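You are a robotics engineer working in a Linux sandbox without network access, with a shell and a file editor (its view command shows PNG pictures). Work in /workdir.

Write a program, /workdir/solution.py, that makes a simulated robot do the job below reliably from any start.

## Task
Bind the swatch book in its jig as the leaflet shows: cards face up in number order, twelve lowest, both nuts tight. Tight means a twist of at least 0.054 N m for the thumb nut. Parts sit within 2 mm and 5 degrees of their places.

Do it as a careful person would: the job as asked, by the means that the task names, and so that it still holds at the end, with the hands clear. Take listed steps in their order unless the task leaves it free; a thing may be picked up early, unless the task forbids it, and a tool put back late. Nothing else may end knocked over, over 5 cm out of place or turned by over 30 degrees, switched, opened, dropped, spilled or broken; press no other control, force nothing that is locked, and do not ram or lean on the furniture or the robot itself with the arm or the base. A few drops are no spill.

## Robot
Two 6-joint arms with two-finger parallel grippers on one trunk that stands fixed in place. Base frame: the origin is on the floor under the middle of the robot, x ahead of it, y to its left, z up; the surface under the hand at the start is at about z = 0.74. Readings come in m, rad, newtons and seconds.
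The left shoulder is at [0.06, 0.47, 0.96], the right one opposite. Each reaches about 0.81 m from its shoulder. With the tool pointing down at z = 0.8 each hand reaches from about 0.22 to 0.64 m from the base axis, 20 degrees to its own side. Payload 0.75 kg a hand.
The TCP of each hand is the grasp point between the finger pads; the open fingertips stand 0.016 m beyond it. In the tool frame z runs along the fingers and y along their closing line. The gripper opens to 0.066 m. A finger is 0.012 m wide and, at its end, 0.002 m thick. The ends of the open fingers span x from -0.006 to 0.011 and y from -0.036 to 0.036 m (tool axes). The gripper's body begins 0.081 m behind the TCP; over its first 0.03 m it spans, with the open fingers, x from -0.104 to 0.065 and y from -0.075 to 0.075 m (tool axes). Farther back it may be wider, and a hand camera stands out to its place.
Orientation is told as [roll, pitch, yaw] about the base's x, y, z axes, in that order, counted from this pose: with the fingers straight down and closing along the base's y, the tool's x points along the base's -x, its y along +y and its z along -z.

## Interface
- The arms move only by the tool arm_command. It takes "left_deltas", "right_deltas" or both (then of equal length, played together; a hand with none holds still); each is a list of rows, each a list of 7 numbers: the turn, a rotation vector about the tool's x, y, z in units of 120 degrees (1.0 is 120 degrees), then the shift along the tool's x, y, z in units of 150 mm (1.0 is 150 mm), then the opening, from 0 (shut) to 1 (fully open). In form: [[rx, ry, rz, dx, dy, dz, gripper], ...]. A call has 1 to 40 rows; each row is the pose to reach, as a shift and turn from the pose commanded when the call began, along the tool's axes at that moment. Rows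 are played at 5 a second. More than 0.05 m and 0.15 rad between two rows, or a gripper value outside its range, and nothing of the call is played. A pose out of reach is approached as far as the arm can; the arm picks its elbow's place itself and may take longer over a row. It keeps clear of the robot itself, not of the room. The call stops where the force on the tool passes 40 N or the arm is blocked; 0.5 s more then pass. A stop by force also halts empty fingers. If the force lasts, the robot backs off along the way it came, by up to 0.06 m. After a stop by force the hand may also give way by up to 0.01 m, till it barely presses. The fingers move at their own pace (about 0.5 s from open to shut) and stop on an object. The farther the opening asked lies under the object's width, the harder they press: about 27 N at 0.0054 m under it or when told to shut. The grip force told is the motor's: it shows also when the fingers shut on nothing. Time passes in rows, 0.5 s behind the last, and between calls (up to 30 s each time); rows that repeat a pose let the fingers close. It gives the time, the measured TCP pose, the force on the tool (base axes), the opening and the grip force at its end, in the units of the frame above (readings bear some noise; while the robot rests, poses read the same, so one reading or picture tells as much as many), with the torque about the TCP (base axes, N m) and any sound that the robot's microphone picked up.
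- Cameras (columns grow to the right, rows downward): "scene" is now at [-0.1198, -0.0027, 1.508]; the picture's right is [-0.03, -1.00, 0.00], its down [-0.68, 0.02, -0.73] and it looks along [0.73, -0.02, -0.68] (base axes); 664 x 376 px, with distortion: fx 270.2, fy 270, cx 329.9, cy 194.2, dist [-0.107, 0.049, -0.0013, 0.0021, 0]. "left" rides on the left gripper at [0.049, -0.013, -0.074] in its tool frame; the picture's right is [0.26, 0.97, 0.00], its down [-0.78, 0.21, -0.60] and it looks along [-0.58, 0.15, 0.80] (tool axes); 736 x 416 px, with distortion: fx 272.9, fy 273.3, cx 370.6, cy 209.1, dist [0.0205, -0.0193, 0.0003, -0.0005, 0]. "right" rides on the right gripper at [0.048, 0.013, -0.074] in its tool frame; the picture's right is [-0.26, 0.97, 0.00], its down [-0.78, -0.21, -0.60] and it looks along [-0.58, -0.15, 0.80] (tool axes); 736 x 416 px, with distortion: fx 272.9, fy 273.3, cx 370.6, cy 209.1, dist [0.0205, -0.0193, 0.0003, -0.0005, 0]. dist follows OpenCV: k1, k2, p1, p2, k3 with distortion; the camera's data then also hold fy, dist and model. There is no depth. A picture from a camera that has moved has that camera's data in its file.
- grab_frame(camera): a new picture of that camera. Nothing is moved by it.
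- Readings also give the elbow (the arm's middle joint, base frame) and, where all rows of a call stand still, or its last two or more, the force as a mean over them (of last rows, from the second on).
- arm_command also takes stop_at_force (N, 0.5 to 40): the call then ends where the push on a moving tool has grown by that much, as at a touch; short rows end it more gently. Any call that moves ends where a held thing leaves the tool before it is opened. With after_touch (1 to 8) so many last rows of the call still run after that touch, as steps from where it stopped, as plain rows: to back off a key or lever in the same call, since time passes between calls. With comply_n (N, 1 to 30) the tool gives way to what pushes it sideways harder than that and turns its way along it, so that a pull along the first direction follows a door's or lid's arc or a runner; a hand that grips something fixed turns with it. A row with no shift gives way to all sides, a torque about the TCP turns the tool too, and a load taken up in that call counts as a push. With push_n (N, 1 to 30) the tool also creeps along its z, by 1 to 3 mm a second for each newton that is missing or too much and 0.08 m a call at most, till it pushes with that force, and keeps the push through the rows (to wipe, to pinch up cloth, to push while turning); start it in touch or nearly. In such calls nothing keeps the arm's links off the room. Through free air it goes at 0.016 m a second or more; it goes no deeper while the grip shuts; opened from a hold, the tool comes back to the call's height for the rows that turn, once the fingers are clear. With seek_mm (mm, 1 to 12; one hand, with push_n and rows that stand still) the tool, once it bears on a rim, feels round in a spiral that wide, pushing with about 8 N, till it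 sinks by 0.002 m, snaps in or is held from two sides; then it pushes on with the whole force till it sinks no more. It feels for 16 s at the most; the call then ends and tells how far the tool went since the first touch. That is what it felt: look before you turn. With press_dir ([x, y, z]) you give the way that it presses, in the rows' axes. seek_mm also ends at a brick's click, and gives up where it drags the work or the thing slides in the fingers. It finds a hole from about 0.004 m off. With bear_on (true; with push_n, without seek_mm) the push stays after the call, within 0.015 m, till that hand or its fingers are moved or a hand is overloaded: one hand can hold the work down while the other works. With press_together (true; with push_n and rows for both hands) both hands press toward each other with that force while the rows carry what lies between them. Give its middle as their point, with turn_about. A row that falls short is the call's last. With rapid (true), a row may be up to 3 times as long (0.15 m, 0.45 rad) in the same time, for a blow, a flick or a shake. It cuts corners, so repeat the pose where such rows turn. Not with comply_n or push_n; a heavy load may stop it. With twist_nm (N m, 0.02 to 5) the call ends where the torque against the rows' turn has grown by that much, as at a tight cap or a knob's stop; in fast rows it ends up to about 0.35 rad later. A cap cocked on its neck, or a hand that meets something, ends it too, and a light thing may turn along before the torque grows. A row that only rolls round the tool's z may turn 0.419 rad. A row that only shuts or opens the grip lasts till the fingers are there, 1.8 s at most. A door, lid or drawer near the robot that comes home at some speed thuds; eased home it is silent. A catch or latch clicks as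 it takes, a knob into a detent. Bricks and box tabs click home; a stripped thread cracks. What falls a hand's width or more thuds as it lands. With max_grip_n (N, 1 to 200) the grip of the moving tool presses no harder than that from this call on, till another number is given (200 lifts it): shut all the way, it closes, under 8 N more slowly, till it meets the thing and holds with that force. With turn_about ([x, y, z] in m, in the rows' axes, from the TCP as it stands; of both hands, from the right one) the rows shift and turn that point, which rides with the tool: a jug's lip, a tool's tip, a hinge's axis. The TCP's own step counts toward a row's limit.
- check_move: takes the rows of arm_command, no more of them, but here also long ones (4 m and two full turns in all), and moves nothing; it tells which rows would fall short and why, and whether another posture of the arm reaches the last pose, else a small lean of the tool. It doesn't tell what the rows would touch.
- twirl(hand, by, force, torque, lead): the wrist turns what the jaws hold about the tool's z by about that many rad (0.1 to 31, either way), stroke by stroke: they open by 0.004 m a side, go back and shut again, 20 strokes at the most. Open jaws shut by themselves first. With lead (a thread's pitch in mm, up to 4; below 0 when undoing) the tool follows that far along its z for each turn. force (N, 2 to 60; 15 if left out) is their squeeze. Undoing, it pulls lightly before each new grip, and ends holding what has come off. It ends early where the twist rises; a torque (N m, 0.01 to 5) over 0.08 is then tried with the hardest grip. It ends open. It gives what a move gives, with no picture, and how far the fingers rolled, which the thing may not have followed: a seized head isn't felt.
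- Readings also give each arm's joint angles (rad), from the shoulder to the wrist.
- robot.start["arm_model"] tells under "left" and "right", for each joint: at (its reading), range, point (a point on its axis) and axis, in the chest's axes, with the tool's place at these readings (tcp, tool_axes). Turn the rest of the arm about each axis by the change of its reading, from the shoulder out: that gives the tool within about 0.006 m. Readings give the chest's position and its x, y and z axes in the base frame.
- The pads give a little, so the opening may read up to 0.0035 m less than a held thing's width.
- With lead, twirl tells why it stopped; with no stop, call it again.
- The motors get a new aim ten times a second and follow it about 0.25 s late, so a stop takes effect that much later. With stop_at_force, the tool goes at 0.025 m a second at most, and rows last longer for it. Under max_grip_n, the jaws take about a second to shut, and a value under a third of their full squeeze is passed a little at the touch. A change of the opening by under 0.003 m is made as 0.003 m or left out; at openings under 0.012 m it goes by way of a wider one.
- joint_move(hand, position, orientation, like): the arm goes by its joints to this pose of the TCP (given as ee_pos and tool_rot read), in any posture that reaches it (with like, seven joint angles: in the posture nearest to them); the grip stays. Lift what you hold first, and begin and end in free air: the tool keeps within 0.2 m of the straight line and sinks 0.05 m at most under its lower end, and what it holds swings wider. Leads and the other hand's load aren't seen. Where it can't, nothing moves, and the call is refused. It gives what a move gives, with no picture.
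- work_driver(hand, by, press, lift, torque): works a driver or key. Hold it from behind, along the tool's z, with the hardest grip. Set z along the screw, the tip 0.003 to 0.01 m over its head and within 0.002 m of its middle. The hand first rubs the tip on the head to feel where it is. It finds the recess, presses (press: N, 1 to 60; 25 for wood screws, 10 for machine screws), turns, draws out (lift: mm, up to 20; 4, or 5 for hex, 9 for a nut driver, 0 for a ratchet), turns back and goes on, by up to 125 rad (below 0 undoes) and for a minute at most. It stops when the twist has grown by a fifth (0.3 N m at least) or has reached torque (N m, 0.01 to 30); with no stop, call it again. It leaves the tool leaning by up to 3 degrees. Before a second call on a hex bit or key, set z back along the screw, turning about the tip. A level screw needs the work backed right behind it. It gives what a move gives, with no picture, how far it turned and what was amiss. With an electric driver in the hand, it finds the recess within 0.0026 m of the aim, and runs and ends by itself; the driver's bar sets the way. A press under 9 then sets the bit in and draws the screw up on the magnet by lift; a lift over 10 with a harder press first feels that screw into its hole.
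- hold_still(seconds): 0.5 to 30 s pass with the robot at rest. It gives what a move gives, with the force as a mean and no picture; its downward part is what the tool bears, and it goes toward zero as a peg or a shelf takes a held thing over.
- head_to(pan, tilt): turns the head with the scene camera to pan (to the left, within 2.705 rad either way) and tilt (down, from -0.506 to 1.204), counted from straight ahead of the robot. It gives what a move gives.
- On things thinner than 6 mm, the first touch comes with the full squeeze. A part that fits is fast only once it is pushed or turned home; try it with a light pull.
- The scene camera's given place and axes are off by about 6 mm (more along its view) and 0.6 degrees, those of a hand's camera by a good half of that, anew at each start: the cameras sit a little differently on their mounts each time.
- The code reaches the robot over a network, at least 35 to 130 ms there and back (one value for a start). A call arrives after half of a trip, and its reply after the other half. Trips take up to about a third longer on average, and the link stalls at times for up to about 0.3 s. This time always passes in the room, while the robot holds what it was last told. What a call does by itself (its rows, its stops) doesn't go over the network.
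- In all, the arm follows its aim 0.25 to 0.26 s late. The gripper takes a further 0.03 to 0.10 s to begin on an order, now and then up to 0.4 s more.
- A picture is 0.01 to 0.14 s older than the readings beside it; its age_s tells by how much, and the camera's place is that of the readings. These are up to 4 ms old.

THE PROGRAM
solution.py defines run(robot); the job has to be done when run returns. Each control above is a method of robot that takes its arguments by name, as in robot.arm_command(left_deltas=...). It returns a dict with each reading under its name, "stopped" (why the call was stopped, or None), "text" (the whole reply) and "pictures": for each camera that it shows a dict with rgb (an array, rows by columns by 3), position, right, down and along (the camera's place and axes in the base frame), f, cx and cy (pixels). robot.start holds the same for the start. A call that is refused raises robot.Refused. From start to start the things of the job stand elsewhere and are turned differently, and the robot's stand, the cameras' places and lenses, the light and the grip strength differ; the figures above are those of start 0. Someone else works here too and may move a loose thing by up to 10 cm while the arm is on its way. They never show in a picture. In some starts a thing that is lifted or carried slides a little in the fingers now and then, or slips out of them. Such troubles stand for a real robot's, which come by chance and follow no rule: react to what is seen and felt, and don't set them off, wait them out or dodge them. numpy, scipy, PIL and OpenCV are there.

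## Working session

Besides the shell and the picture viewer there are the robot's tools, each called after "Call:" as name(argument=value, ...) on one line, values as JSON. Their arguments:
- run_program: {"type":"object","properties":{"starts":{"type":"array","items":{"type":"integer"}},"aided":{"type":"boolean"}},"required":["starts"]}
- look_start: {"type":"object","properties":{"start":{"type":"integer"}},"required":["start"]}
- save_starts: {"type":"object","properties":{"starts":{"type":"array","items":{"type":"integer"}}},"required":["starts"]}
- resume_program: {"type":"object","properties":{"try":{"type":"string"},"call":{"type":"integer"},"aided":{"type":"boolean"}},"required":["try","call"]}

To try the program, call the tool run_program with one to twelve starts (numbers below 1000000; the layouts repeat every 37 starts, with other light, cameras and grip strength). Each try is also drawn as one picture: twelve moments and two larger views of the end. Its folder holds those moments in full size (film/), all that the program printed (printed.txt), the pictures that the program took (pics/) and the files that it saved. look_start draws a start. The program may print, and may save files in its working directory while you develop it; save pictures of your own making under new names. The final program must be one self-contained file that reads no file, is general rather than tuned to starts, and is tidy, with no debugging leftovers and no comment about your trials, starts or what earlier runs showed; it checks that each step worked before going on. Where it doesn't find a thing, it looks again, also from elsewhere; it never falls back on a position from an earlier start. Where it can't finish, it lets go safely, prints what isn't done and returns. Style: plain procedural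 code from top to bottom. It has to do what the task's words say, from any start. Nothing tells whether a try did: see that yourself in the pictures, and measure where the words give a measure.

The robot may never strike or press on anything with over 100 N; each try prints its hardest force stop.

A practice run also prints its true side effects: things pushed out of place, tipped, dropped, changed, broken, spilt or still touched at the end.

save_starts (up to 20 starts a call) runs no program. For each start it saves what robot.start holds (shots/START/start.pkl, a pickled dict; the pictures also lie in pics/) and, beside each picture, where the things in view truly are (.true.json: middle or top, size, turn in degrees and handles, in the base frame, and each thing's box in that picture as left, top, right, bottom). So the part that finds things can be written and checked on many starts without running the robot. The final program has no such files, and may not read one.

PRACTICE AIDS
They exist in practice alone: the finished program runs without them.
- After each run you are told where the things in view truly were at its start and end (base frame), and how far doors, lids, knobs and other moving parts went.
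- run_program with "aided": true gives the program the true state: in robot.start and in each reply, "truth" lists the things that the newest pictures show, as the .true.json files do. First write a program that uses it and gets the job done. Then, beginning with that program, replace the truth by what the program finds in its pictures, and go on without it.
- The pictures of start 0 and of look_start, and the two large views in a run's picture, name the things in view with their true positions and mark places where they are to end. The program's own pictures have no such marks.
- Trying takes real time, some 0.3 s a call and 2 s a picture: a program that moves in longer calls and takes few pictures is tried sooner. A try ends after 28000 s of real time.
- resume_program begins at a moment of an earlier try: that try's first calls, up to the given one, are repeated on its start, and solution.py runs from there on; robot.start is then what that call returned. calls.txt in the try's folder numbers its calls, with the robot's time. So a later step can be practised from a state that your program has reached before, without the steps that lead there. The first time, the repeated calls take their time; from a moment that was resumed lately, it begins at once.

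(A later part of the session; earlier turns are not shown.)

```bash
cd /workdir; cat src/f_find.py src/d_shapes.py
```

```text
# ---------------------------------------------------------------- finding the things

LEVEL = np.r_[[8 * MM] * 2, 0.7 * MM, [0.4 * DEG] * 2, 6 * DEG]     # doubts of a pose whose height is known,
LOOSE = np.r_[[8 * MM] * 3, [10 * DEG] * 2, 6 * DEG]                # of one that is guessed from a pattern
NEAR = np.r_[[3 * MM] * 2, 1.5 * MM, [2 * DEG] * 2, 3 * DEG]        # and of one that was measured before
FOUND, SURE = 0.71, 0.84                                            # scores from which a fit is believed


def make_thing(name, shape, number=None):
    return Record(name=name, shape=shape, T=None, number=number, placed=False)


def colour_fits(job, card, colour):
    """Is this the swatch of that card rather than that of another one which is still to be bound?"""
    misses = {other.number: colour_miss(colour, SWATCH_COLOURS[other.number - 1])
              for other in job.things if other.number and (not other.placed or other.number - card.number in (0, 1))}
    return misses[card.number] < min(0.45, min(misses.values()) + 0.1)


def is_taken(job, thing, place):
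    """Would a nut at this place be the other nut, or a hole of the bar?"""
    return any(other is not thing and other.T is not None and norm(other.T[2, 3] - place[2]) < 0.03 - 0.02 * other.placed
               and inside(*apply(inv(other.T), place)[:2], other.shape.box, 3 * MM)
               for other in job.nuts + [job.bar] * (not job.bar.placed))


def is_on_picture(job, place):
    """The flowers on the front cover can pass for a nut."""
    return job.front.T is not None and inside(*apply(inv(job.front.T), place)[:2], COVER_PICTURE, 3 * MM)


def gap_under(job, thing, shape, T):
    """Points of a thing's underside, and how far they would be above the ground at a pose."""
    points = 0.8 * footprint(shape, shape.radius / 14) - UP * shape.thick
    return points, apply(T, points)[:, 2] - ground(job, apply(T, points), without=[thing, job.back])


def likelihood(job, thing, shape, T):
    """A factor that favours poses in which a thing lies flat and borne on what is under it."""
    points, gap = gap_under(job, thing, shape, T)
    if T[2, 3] < TABLE - 8 * MM or (thing in job.nuts and is_taken(job, thing, T[:3, 3])):
        return 0.0
    if np.median(gap) < -2.5 * MM or (thing in job.nuts and is_on_picture(job, T[:3, 3])):
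        return 0.8
    borne = points[np.abs(gap) < 1.8 * MM, :2]
    if len(borne) and tilt_of(T) < 2.5 * DEG and np.all(borne.min(0) * borne.max(0) <= 0):
        return 1.0
    return 0.88 if thing in job.nuts and tilt_of(T) > 5 * DEG else 0.94


def fit_thing(job, views, thing, guess, doubt, close=False, shape=None):
    """Fit a thing to the views from a guess, and give the fit a score between 0 and 1."""
    holder, shape = next((arm for arm in job.arms if arm.held is thing), None), shape or thing.shape
    if shape is NUT and tilt_of(guess) < 5 * DEG:
        doubt = np.minimum(doubt, 0.7 * DEG)    # pictures tell a nut's tilt badly
    fit = fit_edges(views, shape, guess, doubt, close, holder.T[:3, :3] if holder else np.eye(3))
    stuff, enough = max(shape.stuff(view, fit.T) for view in views), 0.15 if holder else 0.25 if close else 0.45
    fit.shape, fit.score = shape, fit.support * min(1.0, fit.seen / enough) * min(1.0, stuff / 0.75)
    if fit.score > 0.3 and not holder and thing is not job.jig:
        colour = swatch_colour(views[-1], fit.T) if thing.number else None
        fit.score *= colour is None or colour_fits(job, thing, colour)
        fit.score *= 1.0 if thing.placed else likelihood(job, thing, shape, fit.T)
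    return fit


def fit_both_ways(job, views, thing, shape, guess):
    """Fits from a guess as it is, and from where its line of sight has the thing lying flat."""
    flat, ray = level_pose(*guess[:3, 3], yaw_of(guess)), guess[:3, 3] - views[-1].T[:3, 3]
    if thing is job.jig or thing.placed:
        return [fit_thing(job, views, thing, shifted(flat, *ray * (height_of(job, thing) - flat[2, 3]) / ray[2]), LEVEL)]
    for _ in range(2):
        flat = shifted(flat, *-ray * np.percentile(gap_under(job, thing, shape, flat)[1], 8) / ray[2])
    return [fit_thing(job, views, thing, T, doubt, shape=shape) for T, doubt in ((guess, LOOSE), (flat, LEVEL))]


def height_of(job, thing):
    return TABLE + JIG_BASE if thing is job.jig else thing.T[2, 3]


def accept(thing, fit):
    """Take a fit as a thing's pose; what is in the book stays level and at its height."""
    thing.T, thing.shape = level_pose(*fit.T[:2, 3], thing.T[2, 3], yaw_of(fit.T)) if thing.placed else fit.T, fit.shape


def ranked(fits):
    return sorted(fits, key=lambda fit: -fit.score)


def look_for(job, view, thing, centre, span):
    """The fits of a thing in a view within span of a centre, the best first."""
    shape, known = NUT if thing in job.nuts else thing.shape, thing is job.jig or thing.placed
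    areas = [((*centre[:2], height_of(job, thing) if known else TABLE + 11 * MM), span)]
    if not known and job.jig.T is not None and norm(job.jig.T[:2, 3] - centre[:2]) < span + 0.08:
        levels = [job.back.T[2, 3] + z + shape.thick for z in (stack_height(job), POST_HEIGHT)] if job.back.placed else []
        areas += [((*job.jig.T[:2, 3], z), 0.08) for z in levels + [TABLE + 30 * MM]]
    guesses = [guess @ level_pose(0, 0, 0, yaw) for area in areas for name in shape.found_in
               for guess in find_pattern(view, shape, name, *area)[:8 if thing.number else 4]
               for yaw in (0, np.pi)[:1 + (shape is BACK)]]
    guesses = sorted((guess for guess in guesses if shape.stuff(view, guess) > 0.15), key=lambda guess: -shape.stuff(view, guess))
    fits = ranked(fit for guess in guesses for fit in fit_both_ways(job, [view], thing, shape, guess))
    if not known and not any(fit.score > SURE for fit in fits):
        tilts = [pose(R=turn(np.array(way) * 16 * DEG)) for way in ((1, 0, 0), (-1, 0, 0), (0, 1, 0), (0, -1, 0))]
        starts = guesses[:2] + [fit.T for fit in fits[:2]]
        fits += [fit_thing(job, [view], thing, T @ tilt, LOOSE, shape=shape) for T in starts for tilt in tilts]
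        if shape is NUT and span < 0.05:
            fits += [fit for T in starts for yaw in ALL_ROUND[:12:2]
                     for fit in fit_both_ways(job, [view], thing, LYING_NUT, level_pose(*T[:3, 3], yaw))]
    return ranked(fits)


def view_of(job, arm, thing):
    """A picture from a hand's camera, without the posts and the bar where they stand in front of a thing."""
    view = hand_view(arm)
    if job.back.placed and thing.shape in (CARD, FRONT, BAR):
        for hole in HOLES:
            mask_out(view, apply(job.back.T, [hole + (x * 4 * MM, y * 4 * MM, z) for x in (1, -1) for y in (1, -1)
                                              for z in (stack_height(job), POST_HEIGHT)]), 2)
    if job.bar.placed and thing is job.front:
        mask_out(view, apply(job.bar.T, corners_of(BAR)), 3)
    return view


def sight(job, view, thing):
    """Measure a thing anew at or near the place where it is believed to be, and tell if it is there."""
    fits = [fit_thing(job, [view], thing, thing.T, NEAR if thing.shape.box is PLATE and not thing.placed else LEVEL, True)]
    if fits[0].score < SURE:
        fits[0].score += 0.03
        fits = ranked(fits + look_for(job, view, thing, thing.T[:3, 3], 0.03))
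    if fits[0].score > FOUND:
        accept(thing, fits[0])
    return fits[0].score > FOUND


def nearer_arm(job, point):
    return min(job.arms, key=lambda arm: norm(arm.shoulder - point))


def close_look(job, thing, point, span, least=FOUND):
    """Look for a thing near a point from two sides.  Gives the score if it was found with at least that, or else zero."""
    arm, views, fits = nearer_arm(job, point), [], []
    distance = 0.13 + 0.75 * min(thing.shape.radius, 0.1) + 0.8 * max(0.0, span - 0.04)
    for swing in (-30 * DEG, 35 * DEG):
        travel(job, arm, view_pose(arm, point, facing_yaw(arm, point) + swing, distance))
        views.append(view_of(job, arm, thing))
        fits = ranked(fits + look_for(job, views[-1], thing, point, span)[:3])
        if fits and fits[0].score > 0.6:
            point = fits[0].T[:3, 3]
    joint = [fit for single in fits[:5] for fit in fit_both_ways(job, views, thing, single.shape, single.T)]
    if thing.T is not None and not least > FOUND:
        joint.append(fit_thing(job, views, thing, thing.T, LEVEL, True))
    for fit in ranked(joint) + [fit for fit in fits if fit.score > SURE]:
        if fit.score > least:
            accept(thing, fit)
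            return fit.score
    return 0.0


def search(job, things, near):
    """Look over the table, beginning near a point, until all of the things are found."""
    if not things:
        return
    scores = {thing: FOUND for thing in things}
    spots = [np.array([x, y, TABLE]) for x in (0.28, 0.42, 0.56, 0.68) for y in np.arange(-0.55, 0.56, 0.22)]
    spots = sorted((spot for spot in spots if ground(job, spot[None], 0.03) < FREE_AIR), key=lambda spot: norm(spot - near))
    for swing in (0, 60 * DEG):
        for spot in spots:
            arm = nearer_arm(job, spot)
            travel(job, arm, view_pose(arm, spot, facing_yaw(arm, spot) + swing, 0.25))
            view = view_of(job, arm, things[0])
            for thing in [thing for thing in things if scores[thing] < SURE]:
                for fit in look_for(job, view, thing, spot, 0.2)[:1]:
                    if fit.score > 0.5:
                        scores[thing] = close_look(job, thing, fit.T[:3, 3], 0.03, scores[thing]) or scores[thing]
            if min(scores.values()) >= SURE:
                return
        if min(scores.values()) > FOUND:
            return
    raise Trouble("not found: " + ", ".join(thing.name for thing in things if scores[thing] == FOUND))


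def locate(job, thing):
    """Find a thing again that is not where it was."""
    point = np.r_[thing.T[:2, 3], np.clip(thing.T[2, 3], TABLE, ground(job, thing.T[None, :3, 3], 0.02, [thing])[0] + 0.02)]
    if not (close_look(job, thing, point, 0.04) or close_look(job, thing, point, 0.15)):
        search(job, [thing], point)


def move_along(things, before, after):
    """Shift and turn things over the table as one of them has gone from one pose to another."""
    slide = level_pose(*after[:2, 3], 0, yaw_of(after)) @ inv(level_pose(*before[:2, 3], 0, yaw_of(before)))
    for thing in things:
        thing.T = slide @ thing.T


def book_of(job):
    return [job.jig] + [part for part in job.parts if part.placed]


def locate_book(job):
    """Find the jig again, by the uppermost sheet in it if there is one."""
    top = [thing for thing in book_of(job) if thing.shape not in (BAR, NUT)][-1]
    before = top.T
    if close_look(job, top, before[:3, 3], 0.04) or close_look(job, top, before[:3, 3], 0.15):
        after, top.T = top.T, before
        move_along(book_of(job), before, after)


# ---------------------------------------------------------------- the things of the job

LENGTH, WIDTH, THICK = 130 * MM, 56 * MM, 3 * MM                # of cards and covers
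HOLES = np.array([[54, 18, 0], [54, -18, 0]]) * MM
HOLE_RADIUS = 3.25 * MM
POST_HEIGHT, POST_RADIUS = 50 * MM, 2.5 * MM
BAR_THICK, NUT_HEIGHT, NUT_RADIUS = 4 * MM, 10 * MM, 7.2 * MM
JIG_BASE, JIG_BED, JIG_WALLS = 18 * MM, 10 * MM, 16 * MM        # the base's height, and heights over the base
BOARD_TOP, RAIL_TOP = TABLE + 6 * MM, TABLE + 14 * MM
ON_RAILS = RAIL_TOP + THICK

# Rectangles in a part's frame: x from, x to, y from, y to.
PLATE = np.array([-LENGTH, LENGTH, -WIDTH, WIDTH]) / 2
SWATCH = np.array([-37, 39, -23.2, 12.8]) * MM
COVER_PICTURE = np.array([-56.5, 0, -20.4, 20.4]) * MM
BAR_PLATE = np.array([-9, 9, -28, 28]) * MM
JIG_PLATE = np.array([-85, 85, -60, 60]) * MM
JIG_STRIPE = np.array([76, 81, -34, 34]) * MM


def inside(x, y, box, margin=0.0):
    return (x > box[0] - margin) & (x < box[1] + margin) & (y > box[2] - margin) & (y < box[3] + margin)


def hole_edges(holes):
    return np.vstack([ring_edge(hole, HOLE_RADIUS, 16) for hole in holes])


def nut_edges(eye):
    return [cylinder_edges(np.zeros(3), NUT_RADIUS, NUT_HEIGHT, eye, 32), ring_edge(np.zeros(3), NUT_RADIUS - 0.2 * MM, 32),
            ring_edge(np.zeros(3), POST_RADIUS, 16)]


def lying_nut_edges(eye):
    side = np.copysign(1.0, eye[0])
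    end = pose((side * NUT_HEIGHT / 2, 0, -NUT_RADIUS), turn((0, side * np.pi / 2, 0)))
    return [np.hstack([apply(end, edges[:, :3]), edges[:, 3:] @ end[:3, :3].T]) for edges in nut_edges(apply(inv(end), eye))]


def post_edges(eye, posts=HOLES, stack=0.0):
    """The outline of the back cover's posts above a stack of that height."""
    height = POST_HEIGHT - 0.5 * MM
    return np.vstack([cylinder_edges(post + UP * height, POST_RADIUS, height - stack, eye, 12) for post in posts])


def stripe_edges(eye):
    """The outline of the jig's red stripe, as far as the wall beside it leaves it in sight."""
    edges = box_edges(*JIG_STRIPE, spacing=2 * MM)
    at_wall_top = edges[:, 0] + (eye[0] - edges[:, 0]) * JIG_WALLS / max(eye[2], 2 * JIG_WALLS)
    return edges[(at_wall_top > 73 * MM) | (np.arange(len(edges)) == 0)]


def card_pattern(x, y):
    ink = inside(x, y, SWATCH) * np.interp(x, SWATCH[:2] * (1, -0.4), (0.3, 0.7))
    ink += 0.25 * inside(x, y, np.array([-61, -44, -14, 9]) * MM)
    return 0.4 + 0.6 * inside(x, y, PLATE) - ink, inside(x, y, PLATE, 7 * MM)


def bar_pattern(x, y):
    return inside(x, y, BAR_PLATE) * 1.0, inside(x, y, BAR_PLATE, 4 * MM) & (np.hypot(x, abs(y) - 18 * MM) > 4 * MM)


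def nut_pattern(x, y):
    r = np.hypot(x, y)
    return (r < NUT_RADIUS) * np.where(r < 3 * MM, 0.6, 1.0), r < NUT_RADIUS + 6 * MM


def finger_shape(opening):
    edges = np.vstack([line_edge(b, a, 2 * MM) for a, b in FINGER_EDGES + (0, opening / 2, 0)])
    return Record(channels=["dark"], edges=lambda eye: [np.vstack([edges, flipped(edges) * (1, -1, 1, 1, -1, 1)])])


def posts_shape(posts, stack):
    return Record(channels=["colour"], edges=lambda eye: [post_edges(eye, posts, stack)])


def barred_posts_shape(posts, stack):
    """The bar on the posts, in the back cover's frame.  Brass hardly shows on brass, so its holes stand for them."""
    def rims(eye):
        rings = [(post, ring_edge(post + UP * stack, HOLE_RADIUS, 40)) for post in posts]
        return np.vstack([ring[unit(ring[:, :2] - post[:2]) @ unit((eye - post)[:2]) > -0.35] for post, ring in rings])

    outline = box_edges(*BAR_PLATE + HOLES[0, 0] * np.array([1, 1, 0, 0]), z=stack)
    return Record(channels=["colour", "dark"], edges=lambda eye: [outline, rims(eye)])


def brass_share(view, T, box):
    """How much of a rectangle looks like brass, be it yellow or agleam."""
    brass, dark = patch(view, "brass", T, box), patch(view, "dark", T, box)
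    return ((brass > 0.25) | ((dark < 0.2) & (brass > -0.02))).sum() / max(len(brass), 1)


def navy_share(view, T, box):
    navy = patch(view, "navy", T, box)
    return (navy > 0.15).sum() / max(len(navy), 1)


def corners_of(shape):
    return np.array([(x, y, z) for x in shape.box[:2] for y in shape.box[2:] for z in (0, -shape.thick)])


def rectangle(x, y, length, width):
    return np.array([x - length / 2, x + length / 2, y - width / 2, y + width / 2]) * MM


def grip(x, y, yaw, width, depths, cost=0.0, firm=True, inset=0, room=10):
    """Where the fingers go on a part, the camera's side, and how deep under its face they may go, the best first.

    Only a firm grip serves to put the part into the book.  The tips go on by the inset; room is how much wider they open.
    """
    return Record(at=np.array([x, y, 0.0]) * MM, yaw=yaw * DEG, width=width * MM, depths=np.array(depths) * MM, cost=cost,
                  firm=firm, inset=inset * MM, opening=min((width + room) * MM, FULL_OPENING))


def turns(*yaws, pitches=(0,), depth=0.0):
    """Turns by some yaws and pitches about a point at a depth under a part's face."""
    return [level_pose(0, 0, -depth, yaw * DEG) @ pose(R=turn((0, pitch * DEG, 0))) @ pose(UP * depth)
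            for yaw in yaws for pitch in pitches]


# A shape is found by its pattern (values, and where they count) in some channels, on a grid and at some yaws.  It is
# fitted by one set of edges for each of its channels, and known by its stuff.  Its tops are rectangles at some heights.
# A part is lined up by its marks, and may be put down after any of its turns.
ALL_ROUND = np.arange(0, 360, 15) * DEG
PLATE_GRIPS = [grip(x, 0, 0, 56, (6, 4.5, 3), abs(x - 25) / 40) for x in (25, 10, -5, -25)]
CARD = Record(
    pattern=card_pattern, found_in=["white"], radius=80 * MM, grid=4 * MM, yaws=ALL_ROUND, channels=["white"],
    edges=lambda eye: [np.vstack([box_edges(*PLATE), flipped(hole_edges(HOLES)),
                                  flipped(box_edges(*SWATCH, spacing=5 * MM))])],
    stuff=lambda view, T: 1.0, tops=[(0, PLATE)], box=PLATE, thick=THICK, marks=HOLES, turns=turns(0),
    grips=PLATE_GRIPS, force=10)
FRONT = Record(
    pattern=lambda x, y: (1.0 * inside(x, y, PLATE) - inside(x, y, COVER_PICTURE), inside(x, y, PLATE, 7 * MM)),
    found_in=["only navy", "navy"], radius=80 * MM, grid=4 * MM, yaws=ALL_ROUND, channels=["navy", "white"],
    edges=lambda eye: [box_edges(*PLATE, eye=eye, depth=THICK), box_edges(*COVER_PICTURE)],
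    stuff=lambda view, T: navy_share(view, T, rectangle(32, 0, 56, 50)), tops=[(0, PLATE)], box=PLATE,
    thick=THICK, marks=HOLES, turns=turns(0), grips=PLATE_GRIPS, force=10)
BACK = Record(
    pattern=lambda x, y: (1.0 * inside(x, y, PLATE), inside(x, y, PLATE, 10 * MM)),
    found_in=["only navy", "navy"], radius=84 * MM, grid=4 * MM, yaws=ALL_ROUND[:12], channels=["navy", "colour"],
    edges=lambda eye: [box_edges(*PLATE, eye=eye, depth=THICK), post_edges(eye)],
    stuff=lambda view, T: navy_share(view, T, 0.9 * PLATE) ** 2,
    tops=[(0, PLATE)] + [(z * MM, rectangle(54, y, 5, 5)) for y in (18, -18) for z in (20, 35, 50)],
    box=PLATE, thick=THICK, marks=np.array([(x, y, 0) for x in PLATE[:2] for y in PLATE[2:]]), turns=turns(0),
    grips=[grip(54, 0, yaw, 41, (-28, -36), 0, yaw == 0, 12, 22) for yaw in (0, 180)]
    + [grip(54, y, yaw, 5, (-30, -38), 1.5, False, 12, 18) for y in (18, -18) for yaw in range(0, 360, 30)]
    + [grip(x, 0, yaw, 56, (6, 4.5, 3), 5 - x / 20, False) for x in (20, 5, -10, -25) for yaw in (0, 180)], force=20)
BAR = Record(
    pattern=bar_pattern, found_in=["brass", "dark"], radius=35 * MM, grid=2 * MM, yaws=ALL_ROUND[:12],
    channels=["colour", "colour"],
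    edges=lambda eye: [box_edges(*BAR_PLATE, eye=eye, depth=BAR_THICK, spacing=2 * MM), hole_edges(HOLES * (0, 1, 0))],
    stuff=lambda view, T: brass_share(view, T, 0.85 * BAR_PLATE), tops=[(0, BAR_PLATE)], box=BAR_PLATE, thick=BAR_THICK,
    marks=HOLES * (0, 1, 0), turns=turns(0, 180),
    grips=[grip(0, y, yaw, 18, (5, 4), abs(y) / 8, room=14) for y in (0, 10, -10, 20, -20) for yaw in (90, 270)], force=20)
NUT = Record(
    pattern=nut_pattern, found_in=["brass", "dark", "white"], radius=14 * MM, grid=1 * MM, yaws=[0.0],
    channels=["colour"] * 3, edges=nut_edges, stuff=lambda view, T: brass_share(view, T, rectangle(0, 0, 10, 10)),
    tops=[(0, rectangle(0, 0, a, b)) for a, b in ((14, 6), (11, 11), (6, 14))], box=rectangle(0, 0, 14, 14),
    thick=NUT_HEIGHT, marks=np.zeros((1, 3)), turns=turns(*range(0, 360, 45)),
    grips=[grip(0, 0, yaw, 14, (7.5, 6, 4.5), room=14) for yaw in range(0, 360, 20)], force=15)
LYING_NUT = Record(                             # it is put down so steeply that it tips onto its face
    radius=14 * MM, channels=["colour"] * 3, edges=lying_nut_edges, tops=[(0, rectangle(0, 0, 10, 12))],
    stuff=lambda view, T: brass_share(view, T, rectangle(0, 0, 7, 7)), box=rectangle(0, 0, 10, 14), thick=2 * NUT_RADIUS,
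    turns=turns(*range(0, 360, 45), pitches=(65, -65), depth=NUT_RADIUS),
    grips=[grip(0, 0, yaw, 14, (12.5,), room=14) for yaw in (0, 180)] + [grip(0, 0, yaw, 10, (10,), 3) for yaw in (90, 270)],
    force=15)
JIG = Record(
    pattern=lambda x, y: (0.4 * inside(x, y, JIG_PLATE) + inside(x, y, JIG_STRIPE), inside(x, y, JIG_PLATE, 12 * MM)),
    found_in=["red"], radius=120 * MM, grid=4 * MM, yaws=np.arange(0, 360, 10) * DEG, channels=["red", "red"],
    edges=lambda eye: [box_edges(*JIG_PLATE, eye=eye, depth=JIG_BASE), stripe_edges(eye)],
    stuff=lambda view, T: 1.0, box=JIG_PLATE, thick=JIG_BASE,
    tops=[(0, JIG_PLATE), (JIG_BED, rectangle(0, 0, 130, 48))] + [(JIG_WALLS, rectangle(x, 0, 5, 68)) for x in (69.5, -69.5)]
    + [(JIG_WALLS, rectangle(x, y, 14, 4)) for x in (60, -60) for y in (32, -32)],
    grips=[grip(x, 0, yaw, 48, (-1.5,), abs(x) / 30, room=18) for x in (0, 20, -20, 35, -35) for yaw in (0, 180)], force=200)
BOOK_GRIPS = [grip(25, 0, yaw, 56, (42,)) for yaw in (0, 180)]      # on the front cover, down to the back cover
JIG_PUSHES = [grip(0, 72, 90, 60, (10,), room=0)]   # both fingers in front of the jig
SLOTS = np.array([150, 82]) * MM                # from card to card on a board
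RAILS = [(x + side * 45, y) for x in (75, -75) for y in (123, 41, -41, -123) for side in (1, -1)]
SHORT_RAILS = [(x, y) for x, y in RAILS if y < 100] + [(53, 123), (97, 123)]     # of the board with the covers
LEAFLET = Record(tops=[(z * MM, rectangle(0, -z / 4 - 50, 340, 100)) for z in (40, 80, 120, 160, 240)], radius=0.25)


def board_shape(rails):
    box = rectangle(0, 0, 300, 322)
    return Record(tops=[(0, box)] + [(RAIL_TOP - BOARD_TOP, rectangle(x, y, 8, 44)) for x, y in rails], box=box, radius=0.23,
                  grips=[grip(x, y, yaw, 8, (-2,), abs(x) / 30, room=18) for x, y in rails for yaw in (90, 270)], force=200)
```

```bash
cd /workdir; cat off.py; cat dev.py | head -150; cat main_dev.py res.sh
```

```text
# offline replay helpers
from show import *
import dev
dev.log=lambda *a:None
_L={}
def LOG(run):
    if run not in _L: _L.clear();_L[run]=pickle.load(open(f'/workdir/runs/{run}/log.pkl','rb'))
    return _L[run]
def job_at(run,call):
    L=LOG(run);c=max([k for k in L['ck'] if k<=call] or [min(L['ck'])]);job=restore(None,run,c);job.by={t.name:t for t in job.things};return job
def V(run,k): return load_view(LOG(run)['views'][k])
def replay(job,run,ks,f,*a):
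    vs=[V(run,k) for k in ks];it=iter(vs);VIEWS.append(dict(marks=[]))
    book.travel=lambda *a:None;book.hand_view=lambda arm:next(it)
    return f(job,*a),vs
# dev hooks: record views, compare with truth, checkpoints
import sys,pickle,time,copy,traceback,inspect
sys.path.insert(0,'/workdir')
import book
from book import *
np.set_printoptions(precision=2,suppress=True,linewidth=200)
NAMES='lemon ochre orange scarlet rose violet ultramarine turquoise sap burnt slate lamp'.split()
VIEWS=[];TAG=[''];CALLS=[0];TR={};NOW=[0.0];CK={};T0=time.time()
def log(*a): print(f'[{CALLS[0]} {NOW[0]:.0f}s v{len(VIEWS)-1}]',*a,file=open('log.txt','a'))
def hook(name):
    def deco(f):
        old=getattr(book,name);new=lambda *a,**k:f(old,*a,**k);setattr(book,name,new);globals()[name]=new;return new
    return deco
@hook('hand_view')
def _(old,arm):
    v=old(arm)
    VIEWS.append(dict(side=arm.side,q=arm.q,T=v.T,tool=arm.T,opening=arm.opening,lens={k:x for k,x in v.lens.items() if k!='rgb'},png=cv2.imencode('.png',v.lens['rgb'])[1],free=cv2.imencode('.png',v.free)[1],t=arm.reply['t'],tag=inspect.stack()[2].function,marks=[]))
    return v
SH={k:getattr(book,k) for k in'CARD FRONT BACK BAR NUT LYING_NUT JIG'.split()}
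def shname(s): return next(k for k,v in SH.items() if v is s)
def desc(T): return f'{T[:3,3]*1e3-(0,0,740)} y{np.degrees(yaw_of(T)):.1f} t{np.degrees(tilt_of(T)):.1f}'
def tru(thing):
    t=TR.get(NAMES[thing.number-1] if thing.number else {'jig':'binding'}.get(thing.name,thing.name.split()[0]))
    return f" true {np.array(t['centre'])*1e3-(0,0,740)} y{(t['yaw']+360)%360-180:.1f} t{t.get('tilt')}" if t else ''
BEST=[None]
@hook('fit_thing')
def _(old,job,views,thing,*a,**k):
    f=old(job,views,thing,*a,**k)
    if BEST[0] is None or f.score>=BEST[0].score: BEST[0]=f
    return f
def best(thing):
    f=BEST[0];BEST[0]=None
    if f is None: return 'none'
    VIEWS[-1]['marks'].append((shname(f.shape),f.T));return f's{f.score:.2f}/{f.support:.2f}/{f.seen:.2f}'+' LYING'*(f.shape is LYING_NUT)
@hook('sight')
def _(old,job,view,thing):
    BEST[0]=None;was=thing.T;r=old(job,view,thing);log('sight',thing.name,r,best(thing),desc(thing.T),'d',(thing.T-was)[:3,3]*1e3,tru(thing),swatch_colour(view,thing.T) if thing.number else '');return r
@hook('close_look')
def _(old,job,thing,*a):
    BEST[0]=None;r=old(job,thing,*a);log('close',thing.name,f'{r:.2f}',best(thing),desc(thing.T) if r else a[0],tru(thing));return r
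@hook('fit_in_hand')
def _(old,job,arm):
    BEST[0]=None;was=arm.in_hand
    try: return old(job,arm)
    finally: d=difference(arm.in_hand,was);log('inhand',best(arm.held),'d',d[:3]*1e3,np.degrees(d[3:]),f'open {arm.opening*1e3:.1f} F{arm.reply[arm.side+"_gripper_force"]}')
@hook('sight_posts')
def _(old,job,view):
    was=job.back.T;EF.clear();r=old(job,view);VIEWS[-1]['marks'].append((stack_height(job),job.back.T));P=free_posts(job).mean(0)
    log('posts',r,'d',(apply(job.back.T,P)-apply(was,P))*1e3,f'y{np.degrees(yaw_of(job.back.T)):.1f} z{job.back.T[2,3]*1e3-740:.1f}',' '.join(f'{f.support:.2f}/{f.seen:.1f}' for f in EF));return r
EF=[]
@hook('fit_edges')
def _(old,*a,**k):
    f=old(*a,**k);EF.append(f);del EF[:-5];return f
@hook('turn_nut')
def _(old,arm,nut,angle,tw):
    n=len(tw);z=arm.T[2,3]
    try: r=old(arm,nut,angle,tw);return r
    finally: log(f'turn {angle:.1f} idle {np.median(tw[:n]):.3f}',np.array(tw[n:]),f'nut {desc(nut.T)} tips {z*1e3-755.5:.1f}->{arm.T[2,3]*1e3-755.5:.1f} xy',(arm.T-nut.T)[:2,3]*1e3,f'open {arm.opening*1e3:.1f} F{arm.reply[arm.side+"_gripper_force"]}')
@hook('grip_nut')
def _(old,job,arm,nut,level):
    BEST[0]=None;was=nut.T;old(job,arm,nut,level);log('gripnut',best(nut),'d',(nut.T-was)[:3,3]*1e3)
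@hook('roll')
def _(old,arm,a):
    z=arm.T[2,3];r=old(arm,a)
    if arm.held: log(f'roll {a:.1f} twist {r:.2f} dz {(arm.T[2,3]-z)*1e3:.1f} nut',desc(arm.T@arm.in_hand))
    return r
@hook('roll_back')
def _(old,arm,a):
    T=arm.T;old(arm,a);log('rollback drift',(apply(arm.T,TIP*UP)-apply(T,TIP*UP))*1e3,'bias',arm.bias/DEG)
@hook('comes_along')
def _(old,job,arm):
    T=arm.T;r=old(job,arm);log('PULL',r,(arm.T-T)[:3,3]*1e3);return r
@hook('pocket_offset')
def _(old,job):
    r=old(job);log('POCKET',r[:2,3]*1e3,f'{yaw_of(r)/DEG:.1f}');return r
@hook('shove')
def _(old,arm,way):
    r=old(arm,way);log('shove',np.array(way)*1e3,r*1e3);return r
@hook('lose_aim')
def _(old,arm):
    log('ADRIFT',arm.side,inspect.stack()[4].function,inspect.stack()[5].function,desc(arm.T),str(arm.reply.get('stopped') or arm.reply.get('text'))[:100].replace('\n',' '));old(arm)
@hook('settle')
def _(old,arm,goal,tol=1.5e-3,points=TIP,tries=6):
    c=CALLS[0];r=old(arm,goal,tol,points,tries)
    if tol<1.3e-3: log(f'settle {CALLS[0]-c} calls',(apply(arm.T,points)-apply(goal,points)).reshape(-1,3).mean(0)*1e3)
    return r
@hook('lower')
def _(old,arm,goal,*a):
    c=CALLS[0];old(arm,goal,*a)
    log(f'lower {CALLS[0]-c}',(apply(arm.T,TIP)-apply(goal,TIP))*1e3)
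def said(*a):
    print(*a);log('TROUBLE',*a)
book.print=said
@hook('recover')
def _(old,job,thing):
    checkpoint(job,'upset',thing);old(job,thing)
@hook('reach_for')
def _(old,job,thing,g):
    log('TAKE',thing.name,g.arm.side,f'cost{g.total:.1f} lean{np.degrees(tilt_of(g.hand)):.0f} at',apply(g.hand,TIP)*1e3,f'w{g.width*1e3:.0f} o{g.opening*1e3:.0f}');old(job,thing,g)
def save(**k): pickle.dump(dict(views=VIEWS,ck=CK,truth=TR,**k),open('log.pkl','wb'))
def load_view(d):
    v=make_view(dict(d['lens'],rgb=cv2.imdecode(d['png'],1)),d['T']);v.free=cv2.imdecode(d['free'],0);v.tool=d['tool'];v.q=d['q'];v.opening=d['opening'];v.side=d['side'];v.tag=d.get('tag');v.marks=d.get('marks',[]);return v
def truth(r): return {t['name'].split()[0]:t for t in r.get('truth',[])}
def armstate(arm): return {k:copy.deepcopy(v) for k,v in vars(arm).items() if k not in('robot','reply','held','grasp','sightings','fingers')}
def checkpoint(job,name,upset=None):
    CK[CALLS[0]]=dict(arms=[armstate(a) for a in job.arms],things={t.name:(t.T,t.placed) for t in job.things},lying=[t.name for t in job.nuts if t.shape is LYING_NUT],
        held=[(a.held.name,{k:v for k,v in vars(a.grasp).items() if k!='arm'}) if a.held else None for a in job.arms],
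        homes={t.name:T for t,T in job.homes.items()},upset=upset and upset.name,more={k:v for k,v in vars(job).items() if isinstance(v,(np.ndarray,float,int))})
    log('CHECKPOINT',name,f'real {time.time()-T0:.0f}s')
    if name=='upset' or name in('found','spine bar'): save()
def restore(robot,run,call,start=None):
    c=pickle.load(open(f'/workdir/runs/{run}/log.pkl','rb'))['ck'][call]
    r=Record(start=pickle.load(open('/workdir/shots/0/start.pkl','rb')));job=make_job(r);by={t.name:t for t in job.things}
    for a,s,h in zip(job.arms,c['arms'],c['held']):
        vars(a).update(s);a.robot=robot;a.reply={'t':0,a.side+'_gripper_force':0}
        if h: a.held=by[h[0]];a.grasp=Record(arm=a,**h[1])
    for n,(T,p) in c['things'].items(): by[n].T,by[n].placed=T,p
    for n in c.get('lying',[]): by[n].shape=LYING_NUT
    job.homes={by[n]:T for n,T in c.get('homes',{}).items()};job.upset=by.get(c.get('upset'));vars(job).update(c['more']);CALLS[0]=call
    return job
def watch(robot):
    TR.update(truth(robot.start))
    for name in'arm_command grab_frame twirl hold_still joint_move'.split():
        def w(f):
            def g(**k):
                CALLS[0]+=1;r=f(**k);TR.update(truth(r));NOW[0]=r.get('t',NOW[0]);return r
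            return g
        setattr(robot,name,w(getattr(robot,name)))

def failed():
    log(traceback.format_exc());print(traceback.format_exc().splitlines()[-1])
import sys,os
sys.path.insert(0,'/workdir')
from dev import *
RESUME=None
def run(robot):
    watch(robot);job=restore(robot,*RESUME) if RESUME else make_job(robot)
    try:
        if not RESUME:
            persist(job,None,find_things,attempts=2);checkpoint(job,'found')
        elif job.upset: recover(job,job.upset)
        if not job.back.placed:
            persist(job,job.jig,draw_jig,attempts=4);checkpoint(job,'drawn')
        for part in job.parts:
            if not part.placed:
                persist(job,part,fit_part,part);checkpoint(job,part.name)
            if part in (job.bar,job.nuts[-1]) and not(part is job.bar and job.nuts[0].placed):
                persist(job,job.jig,square_book,part is job.bar,attempts=3);checkpoint(job,'squared')
        for thing in job.homes:
            persist(job,thing,push_back,thing,attempts=3);checkpoint(job,'back '+thing.name)
        persist(job,None,withdraw,attempts=3);log('DONE');print('DONE')
    except Exception:
        failed()
        try: withdraw(job)
        except Trouble: pass
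    finally:
        save()
sh build.sh; sed "s/^RESUME=None/RESUME=('$1',$2)/" main_dev.py > solution.py
```

```bash
cd /workdir
cat show.py | head -40; cat nz.py; grep -E 'nut' runs/026_start27/log.txt | grep -E 'sight|close' | sed 's/  */ /g' | cut -c1-150; cat src/c_vision.py | sed -n 60,210p
```

```text
# show.py run cols scale idx...   (views from log.pkl, with mask outline and fits); env CROP=x0,y0,x1,y1
from dev import *
import os
def outline(v,sc=1):
    im=cv2.resize(v.rgb.astype(np.uint8),None,fx=sc,fy=sc,interpolation=cv2.INTER_AREA if sc<1 else cv2.INTER_CUBIC)
    for s,T in getattr(v,'marks',[])*(not os.environ.get('PLAIN')):
        shape=SH[s] if isinstance(s,str) else (posts_shape if s<.041 else barred_posts_shape)(HOLES,s)
        for e in shape.edges(apply(inv(T),v.T[:3,3])):
            for u in project(v,apply(T,e[:,:3])): cv2.circle(im,tuple(((u+.5)*sc-.5).round().astype(int)),int(sc>=1),(0,255,0) if isinstance(s,str) else (255,0,255),-1)
    return im
def grid(ims,cols,out):
    H=max(i.shape[0] for i in ims);W=max(i.shape[1] for i in ims);M=np.zeros(((len(ims)+cols-1)//cols*H,cols*W,3),np.uint8)
    for k,i in enumerate(ims): M[k//cols*H:k//cols*H+i.shape[0],k%cols*W:k%cols*W+i.shape[1]]=i
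    cv2.imwrite(out,M[...,::-1])
if __name__=='__main__':
    L=pickle.load(open(f'runs/{sys.argv[1]}/log.pkl','rb'));cols=int(sys.argv[2]);sc=float(sys.argv[3]);ims=[]
    idx=[]
    for a in sys.argv[4:]: idx+=list(range(*map(int,a.split(':')))) if ':' in a else [int(a)]
    for k in idx:
        v=load_view(L['views'][k]);im=outline(v,sc)
        if os.environ.get('CROP'): a,b,c,d=(int(int(x)*sc) for x in os.environ['CROP'].split(','));im=im[b:d,a:c].copy()
        cv2.putText(im,f'{k} {v.side} {v.tag}',(4,im.shape[0]-6),0,.5,(255,0,255),1);ims.append(im)
    grid(ims,cols,'pics/m.png')
# nz.py run r scale idx... : zoom on the last mark of each view (top row plain, below with marks)
from show import *
L=pickle.load(open(f'runs/{sys.argv[1]}/log.pkl','rb'));r=int(sys.argv[2]);sc=float(sys.argv[3]);A=[];B=[]
for k in map(int,sys.argv[4:]):
    v=load_view(L['views'][k]);T=v.marks[-1][1] if v.marks else L['views'][k+1]['marks'][-1][1]
    if v.marks and not isinstance(v.marks[-1][0],str): T=T@pose((.054,0,.047))
    u=project(v,T[:3,3]).round().astype(int);u=np.clip(u,r,(736-r,416-r));a,b=((u-r)*sc).astype(int);n=int(2*r*sc)
    A.append(cv2.resize(v.rgb.astype(np.uint8),None,fx=sc,fy=sc,interpolation=cv2.INTER_CUBIC)[b:b+n,a:a+n].copy());B.append(outline(v,sc)[b:b+n,a:a+n].copy());cv2.putText(A[-1],str(k),(2,14),0,.5,(255,0,255),1)
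grid(A+B*(not os.environ.get('PLAIN')),int(os.environ.get('COLS',len(A))),'pics/m.png')
[746 1091s v0] sight first nut True s0.86/0.86/1.00 [ 453.71 -383.05 10.85] y0.5 t1.5 d [-0.17 0.31 -0.13] 
[763 1114s v3] sight first nut True s0.83/0.80/1.00 [423.04 61.86 77.38] y90.8 t0.0 d [ 0.31 0.22 -0.02] 
[766 1124s v4] sight first nut True s0.85/0.82/0.92 [424.63 59.13 77.39] y90.8 t0.1 d [ 1.59 -2.73 0.01] 
[817 1214s v11] close first nut 0.00 s0.70/0.70/0.49 [0.39 0.11 0.83] 
[821 1224s v13] close first nut 0.82 s0.82/0.82/0.91 [477.97 91.47 9.98] y-0.0 t0.0 
[823 1235s v14] sight first nut False s0.47/0.44/0.92 [477.97 91.47 9.98] y-0.0 t0.0 d [0. 0. 0.] 
[833 1256s v18] close first nut 0.00 s0.63/0.71/1.00 [0.48 0.09 0.75] 
[837 1266s v20] close first nut 0.77 s0.77/0.77/1.00 [478.06 91.5 9.88] y-0.0 t0.0 
[839 1276s v21] sight first nut False s0.56/0.53/1.00 [478.06 91.5 9.88] y-0.0 t0.0 d [0. 0. 0.] 
[849 1298s v25] close first nut 0.00 s0.68/0.68/1.00 [0.48 0.09 0.75] 
[853 1307s v27] close first nut 0.79 s0.79/0.79/1.00 [478.15 91.63 9.85] y-0.2 t0.0 
[855 1317s v28] sight first nut False s0.62/0.59/1.00 [478.15 91.63 9.85] y-0.2 t0.0 d [0. 0. 0.] 
[865 1339s v32] close first nut 0.00 s0.67/0.76/1.00 [0.48 0.09 0.75] 
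[869 1348s v34] close first nut 0.86 s0.86/0.86/0.56 [402.85 38.44 77.61] y-0.0 t0.0 
[871 1352s v35] sight first nut False s0.45/0.57/0.93 [402.85 38.44 77.61] y-0.0 t0.0 d [0. 0. 0.] 
[879 1368s v39] close first nut 0.00 s0.54/0.68/0.56 [0.4 0.04 0.82] 
[883 1378s v41] close first nut 0.91 s0.91/0.91/1.00 [477.98 91.46 9.87] y-0.3 t0.0 
[885 1388s v42] sight first nut False s0.67/0.64/1.00 [477.98 91.46 9.87] y-0.3 t0.0 d [0. 0. 0.] 
[895 1410s v46] close first nut 0.00 s0.64/0.73/1.00 [0.48 0.09 0.75] 
[899 1420s v48] close first nut 0.82 s0.82/0.82/1.00 [478.11 91.43 9.94] y-0.0 t0.0 
[901 1430s v49] sight first nut False s0.63/0.60/1.00 [478.11 91.43 9.94] y-0.0 t0.0 d [0. 0. 0.] 
[911 1451s v53] close first nut 0.00 s0.64/0.73/1.00 [0.48 0.09 0.75] 
[915 1461s v55] close first nut 0.88 s0.88/0.88/1.00 [478.13 91.46 9.85] y0.5 t0.0 
[917 1471s v56] sight first nut False s0.66/0.63/1.00 [478.13 91.46 9.85] y0.5 t0.0 d [0. 0. 0.] 
[927 1493s v60] close first nut 0.00 s0.67/0.76/1.00 [0.48 0.09 0.75] 
[931 1502s v62] close first nut 0.82 s0.82/0.82/1.00 [477.96 91.36 9.51] y-0.0 t0.0 
[933 1513s v63] sight first nut False s0.69/0.66/1.00 [477.96 91.36 9.51] y-0.0 t0.0 d [0. 0. 0.] 
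        r, g, b = cv2.split(smooth)
        view.channels[name] = {"colour": lambda: smooth,
                               "white": lambda: np.minimum(np.minimum(r, g), b),
                               "dark": lambda: 1 - np.maximum(np.maximum(r, g), b),
                               "navy": lambda: 1.5 * (b - r) / (b + r + 0.12),
                               "only navy": lambda: np.clip(channel(view, "navy"), 0.15, 0.45),
                               "red": lambda: 2.5 * (r - g) / (r + g + 0.12),
                               "brass": lambda: (g - b) / (g + b + 0.12)}[name]()
    return view.channels[name]


def unhidden(view, pixels):
    return sample(view.free.astype(np.float32), pixels) > 0.99


def patch(view, name, T, box):
    """A channel's values over a rectangle of a part's face, as far as that is in sight."""
    x, y = np.meshgrid(np.linspace(*box[:2], 24), np.linspace(*box[2:], 12))
    pixels = project(view, apply(T, np.stack([x, y, 0 * x], -1)))
    return sample(channel(view, name), pixels)[unhidden(view, pixels)]


# ---------------------------------------------------------------- finding a shape in a picture

def find_pattern(view, shape, name, centre, span):
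    """Match a shape's pattern in a channel as seen from above, on the level of a centre and within span of it.

    Gives the poses that match, the best first.
    """
    grid, yaws = shape.grid, shape.yaws
    half = int(shape.radius / grid) + 1
    xs, ys = (centre[k] + grid * np.arange(-int(span / grid) - half, int(span / grid) + half + 1) for k in (0, 1))
    pixels = project(view, np.stack(np.broadcast_arrays(xs[:, None], ys[None], centre[2]), -1))
    seen = unhidden(view, pixels).astype(np.float32)
    image = sample(channel(view, name), pixels) * seen
    u, v = np.mgrid[-half:half + 1, -half:half + 1] * grid
    scores = []
    for yaw in yaws:
        value, weight = shape.pattern(u * np.cos(yaw) + v * np.sin(yaw), v * np.cos(yaw) - u * np.sin(yaw))
        n, a, aa, b, bb, ab = (cv2.matchTemplate(i, (weight * k).astype(np.float32), cv2.TM_CCORR) for i, k in (
            (seen, 1), (image, 1), (image * image, 1), (seen, value), (seen, value * value), (image, value)))
        n = np.maximum(n, 1.0)
        spread = (aa - a * a / n + n * CONTRAST ** 2) * (bb - b * b / n + n * 0.003)
        scores.append((ab - a * b / n) / np.sqrt(np.maximum(spread, 1e-9)) * np.minimum(1, n / weight.sum() / 0.5))
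    best, which = np.max(scores, 0), np.argmax(scores, 0)
    size = 2 * (half // 3) + 1
    peaks = np.argwhere((best == cv2.dilate(best, np.ones((size, size)))) & (best > 0.3))
    return [level_pose(xs[i + half], ys[j + half], centre[2], yaws[which[i, j]])
            for i, j in sorted(peaks, key=lambda peak: -best[tuple(peak)])]


def line_edge(a, b, spacing=3 * MM):
    """Points and directions along an edge.  Seen from the camera, the higher values lie to an edge's left."""
    a, b = np.asarray(a, float), np.asarray(b, float)
    count = max(2, int(norm(b - a) / spacing))
    return np.hstack([a + (np.arange(count)[:, None] + 0.5) / count * (b - a), np.tile(unit(b - a), (count, 1))])


def ring_edge(centre, radius, count):
    angle = np.linspace(0, 2 * np.pi, count, endpoint=False)[:, None]
    out = np.hstack([np.cos(angle), np.sin(angle), 0 * angle])
    return np.hstack([centre + radius * out, np.cross(UP, out)])


def cylinder_edges(top, radius, height, eye, count):
    """The outline of an upright cylinder as seen from an eye."""
    ring, down = ring_edge(top, radius, count), UP * height
    near = ((ring[:, :2] - top[:2]) * (eye[:2] - ring[:, :2])).sum(1) > 0
    ring[near, :3] -= down
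    spacing = 2 * np.pi * radius / count * norm(eye - top) / max(norm((eye - top)[:2]), 1 * MM)
    side = radius * unit(np.cross(UP, eye - top))
    if spacing > height / 2:
        return ring
    return np.vstack([ring, line_edge(top - side, top - side - down, spacing),
                      line_edge(top + side - down, top + side, spacing)])


def box_edges(x0, x1, y0, y1, z=0.0, eye=None, depth=0.0, spacing=3 * MM):
    """The rim of a rectangle; with an eye, the outline of the box of that depth under it."""
    corners = np.array([[x1, y0, z], [x1, y1, z], [x0, y1, z], [x0, y0, z]])
    edges = []
    for a, b in zip(corners, np.roll(corners, -1, 0)):
        near = eye is not None and np.cross(b - a, UP) @ (eye - a) > 0
        edges.append(line_edge(a - UP * depth * near, b - UP * depth * near, spacing))
    return np.vstack(edges)


def flipped(edges):
    return edges * (1, 1, 1, -1, -1, -1)


def measure_edges(view, name, edges, T, radius):
    """Look for edges in a channel, within a radius of where pose T has them.

    Gives, for the points in sight, their places in the shape, their pixels as found, their normals and strengths.
    """
    at = project(view, apply(T, edges[:, :3]))
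    along = unit(project(view, apply(T, edges[:, :3] + 0.1 * MM * edges[:, 3:])) - at)
    normal = np.stack([along[:, 1], -along[:, 0]], 1)
    offsets = np.arange(-radius - 1, radius + 1.01, 0.5)
    pixels = at[:, None] + normal[:, None] * offsets[:, None]
    free, profile = unhidden(view, pixels), sample(channel(view, name), pixels)
    slope = profile[:, 2:] - profile[:, :-2]
    slope = (norm(slope, axis=2) if name == "colour" else slope) * (free[:, 2:] & free[:, :-2]) / CONTRAST
    nearness = 1 - 0.6 * (offsets[2:-2] / radius) ** 2
    crest = (slope[:, 1:-1] >= slope[:, :-2]) & (slope[:, 1:-1] >= slope[:, 2:])
    k = (np.tanh(slope[:, 1:-1] / 3) * crest * nearness).argmax(1) + 1
    low, peak, high = (slope[np.arange(len(k)), k + d] for d in (-1, 0, 1))
    offset = offsets[k + 1] + np.clip(0.25 * (low - high) / np.minimum(low - 2 * peak + high, -1e-6), -0.5, 0.5)
    middle = len(offsets) // 2
    seen = free[:, middle - 3:middle + 4].all(1)
    return Record(view=view, points=edges[seen, :3], pixels=(at + normal * offset[:, None])[seen], normals=normal[seen],
                  strength=(peak * crest[np.arange(len(k)), k - 1])[seen], count=len(edges))


def fit_edges(views, shape, guess, doubt, close=False, axes=np.eye(3)):
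    """The pose that lays the shape's edges on those in the views.  doubt is the guess's standard error along and about the axes.

    The result also tells what share of the edges is in sight, what share of those was found, and the fit's information.
    Of three kinds of edges one may be missing.  Close by, edges are sought farther off and any kind may be out of sight.
    """
    T, kinds = guess, len(shape.channels)
    swell = np.zeros(kinds)                     # by how many pixels each channel's high areas spread
    frame = block_diag(axes, axes, np.eye(kinds))
    prior = frame @ np.diag(np.r_[doubt, [0.4] * kinds] ** -2.0) @ frame.T
    for radius in (14, 9, 5, 3, 2, 2) if close else (8, 5, 3, 2, 2):
        found = [measure_edges(view, name, edges, T, radius) for view in views
                 for name, edges in zip(shape.channels, shape.edges(apply(inv(T), view.T[:3, 3])))]
        strength = np.concatenate([f.strength for f in found])
        kind = np.eye(kinds)[np.concatenate([np.full(len(f.points), k % kinds) for k, f in enumerate(found)])]
        if len(strength) < 6:
            return Record(T=guess, seen=0.0, support=0.0, information=prior[:6, :6])

        def misses(T):
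            return kind @ swell + np.concatenate([((project(f.view, apply(T, f.points)) - f.pixels) * f.normals).sum(1)
                                                  for f in found])

        miss = misses(T)
        J = np.column_stack([(misses(nudged(T, step)) - miss) / 1e-5 for step in 1e-5 * np.eye(6)] + [kind])
        for scale in (radius / 2, radius / 3, radius / 4):
            weight = np.clip(strength, 0, 1) ** 2 / (1 + (miss / scale) ** 2) ** 2 / (2 * scale) ** 2
            information = J.T @ (J * weight[:, None])
            step = -np.linalg.solve(information + prior, J.T @ (weight * miss) + prior @ np.r_[difference(T, guess), swell])
            T, swell = nudged(T, step), swell + step[6:]
            miss = misses(T)
    good = (np.abs(miss) < 1.0 + 0.4 * (close or len(views) > 1)) & (strength > 0.5)
    support = np.sort((good @ kind + 1 + 3 * close) / (kind.sum(0) + 2 + 2 * close))[kinds // 3]
    return Record(T=T, seen=len(good) / sum(f.count for f in found), support=(support + good.mean()) / 2 if close else support,
                  information=inv(inv(information + prior)[:6, :6]) - prior[:6, :6])
```

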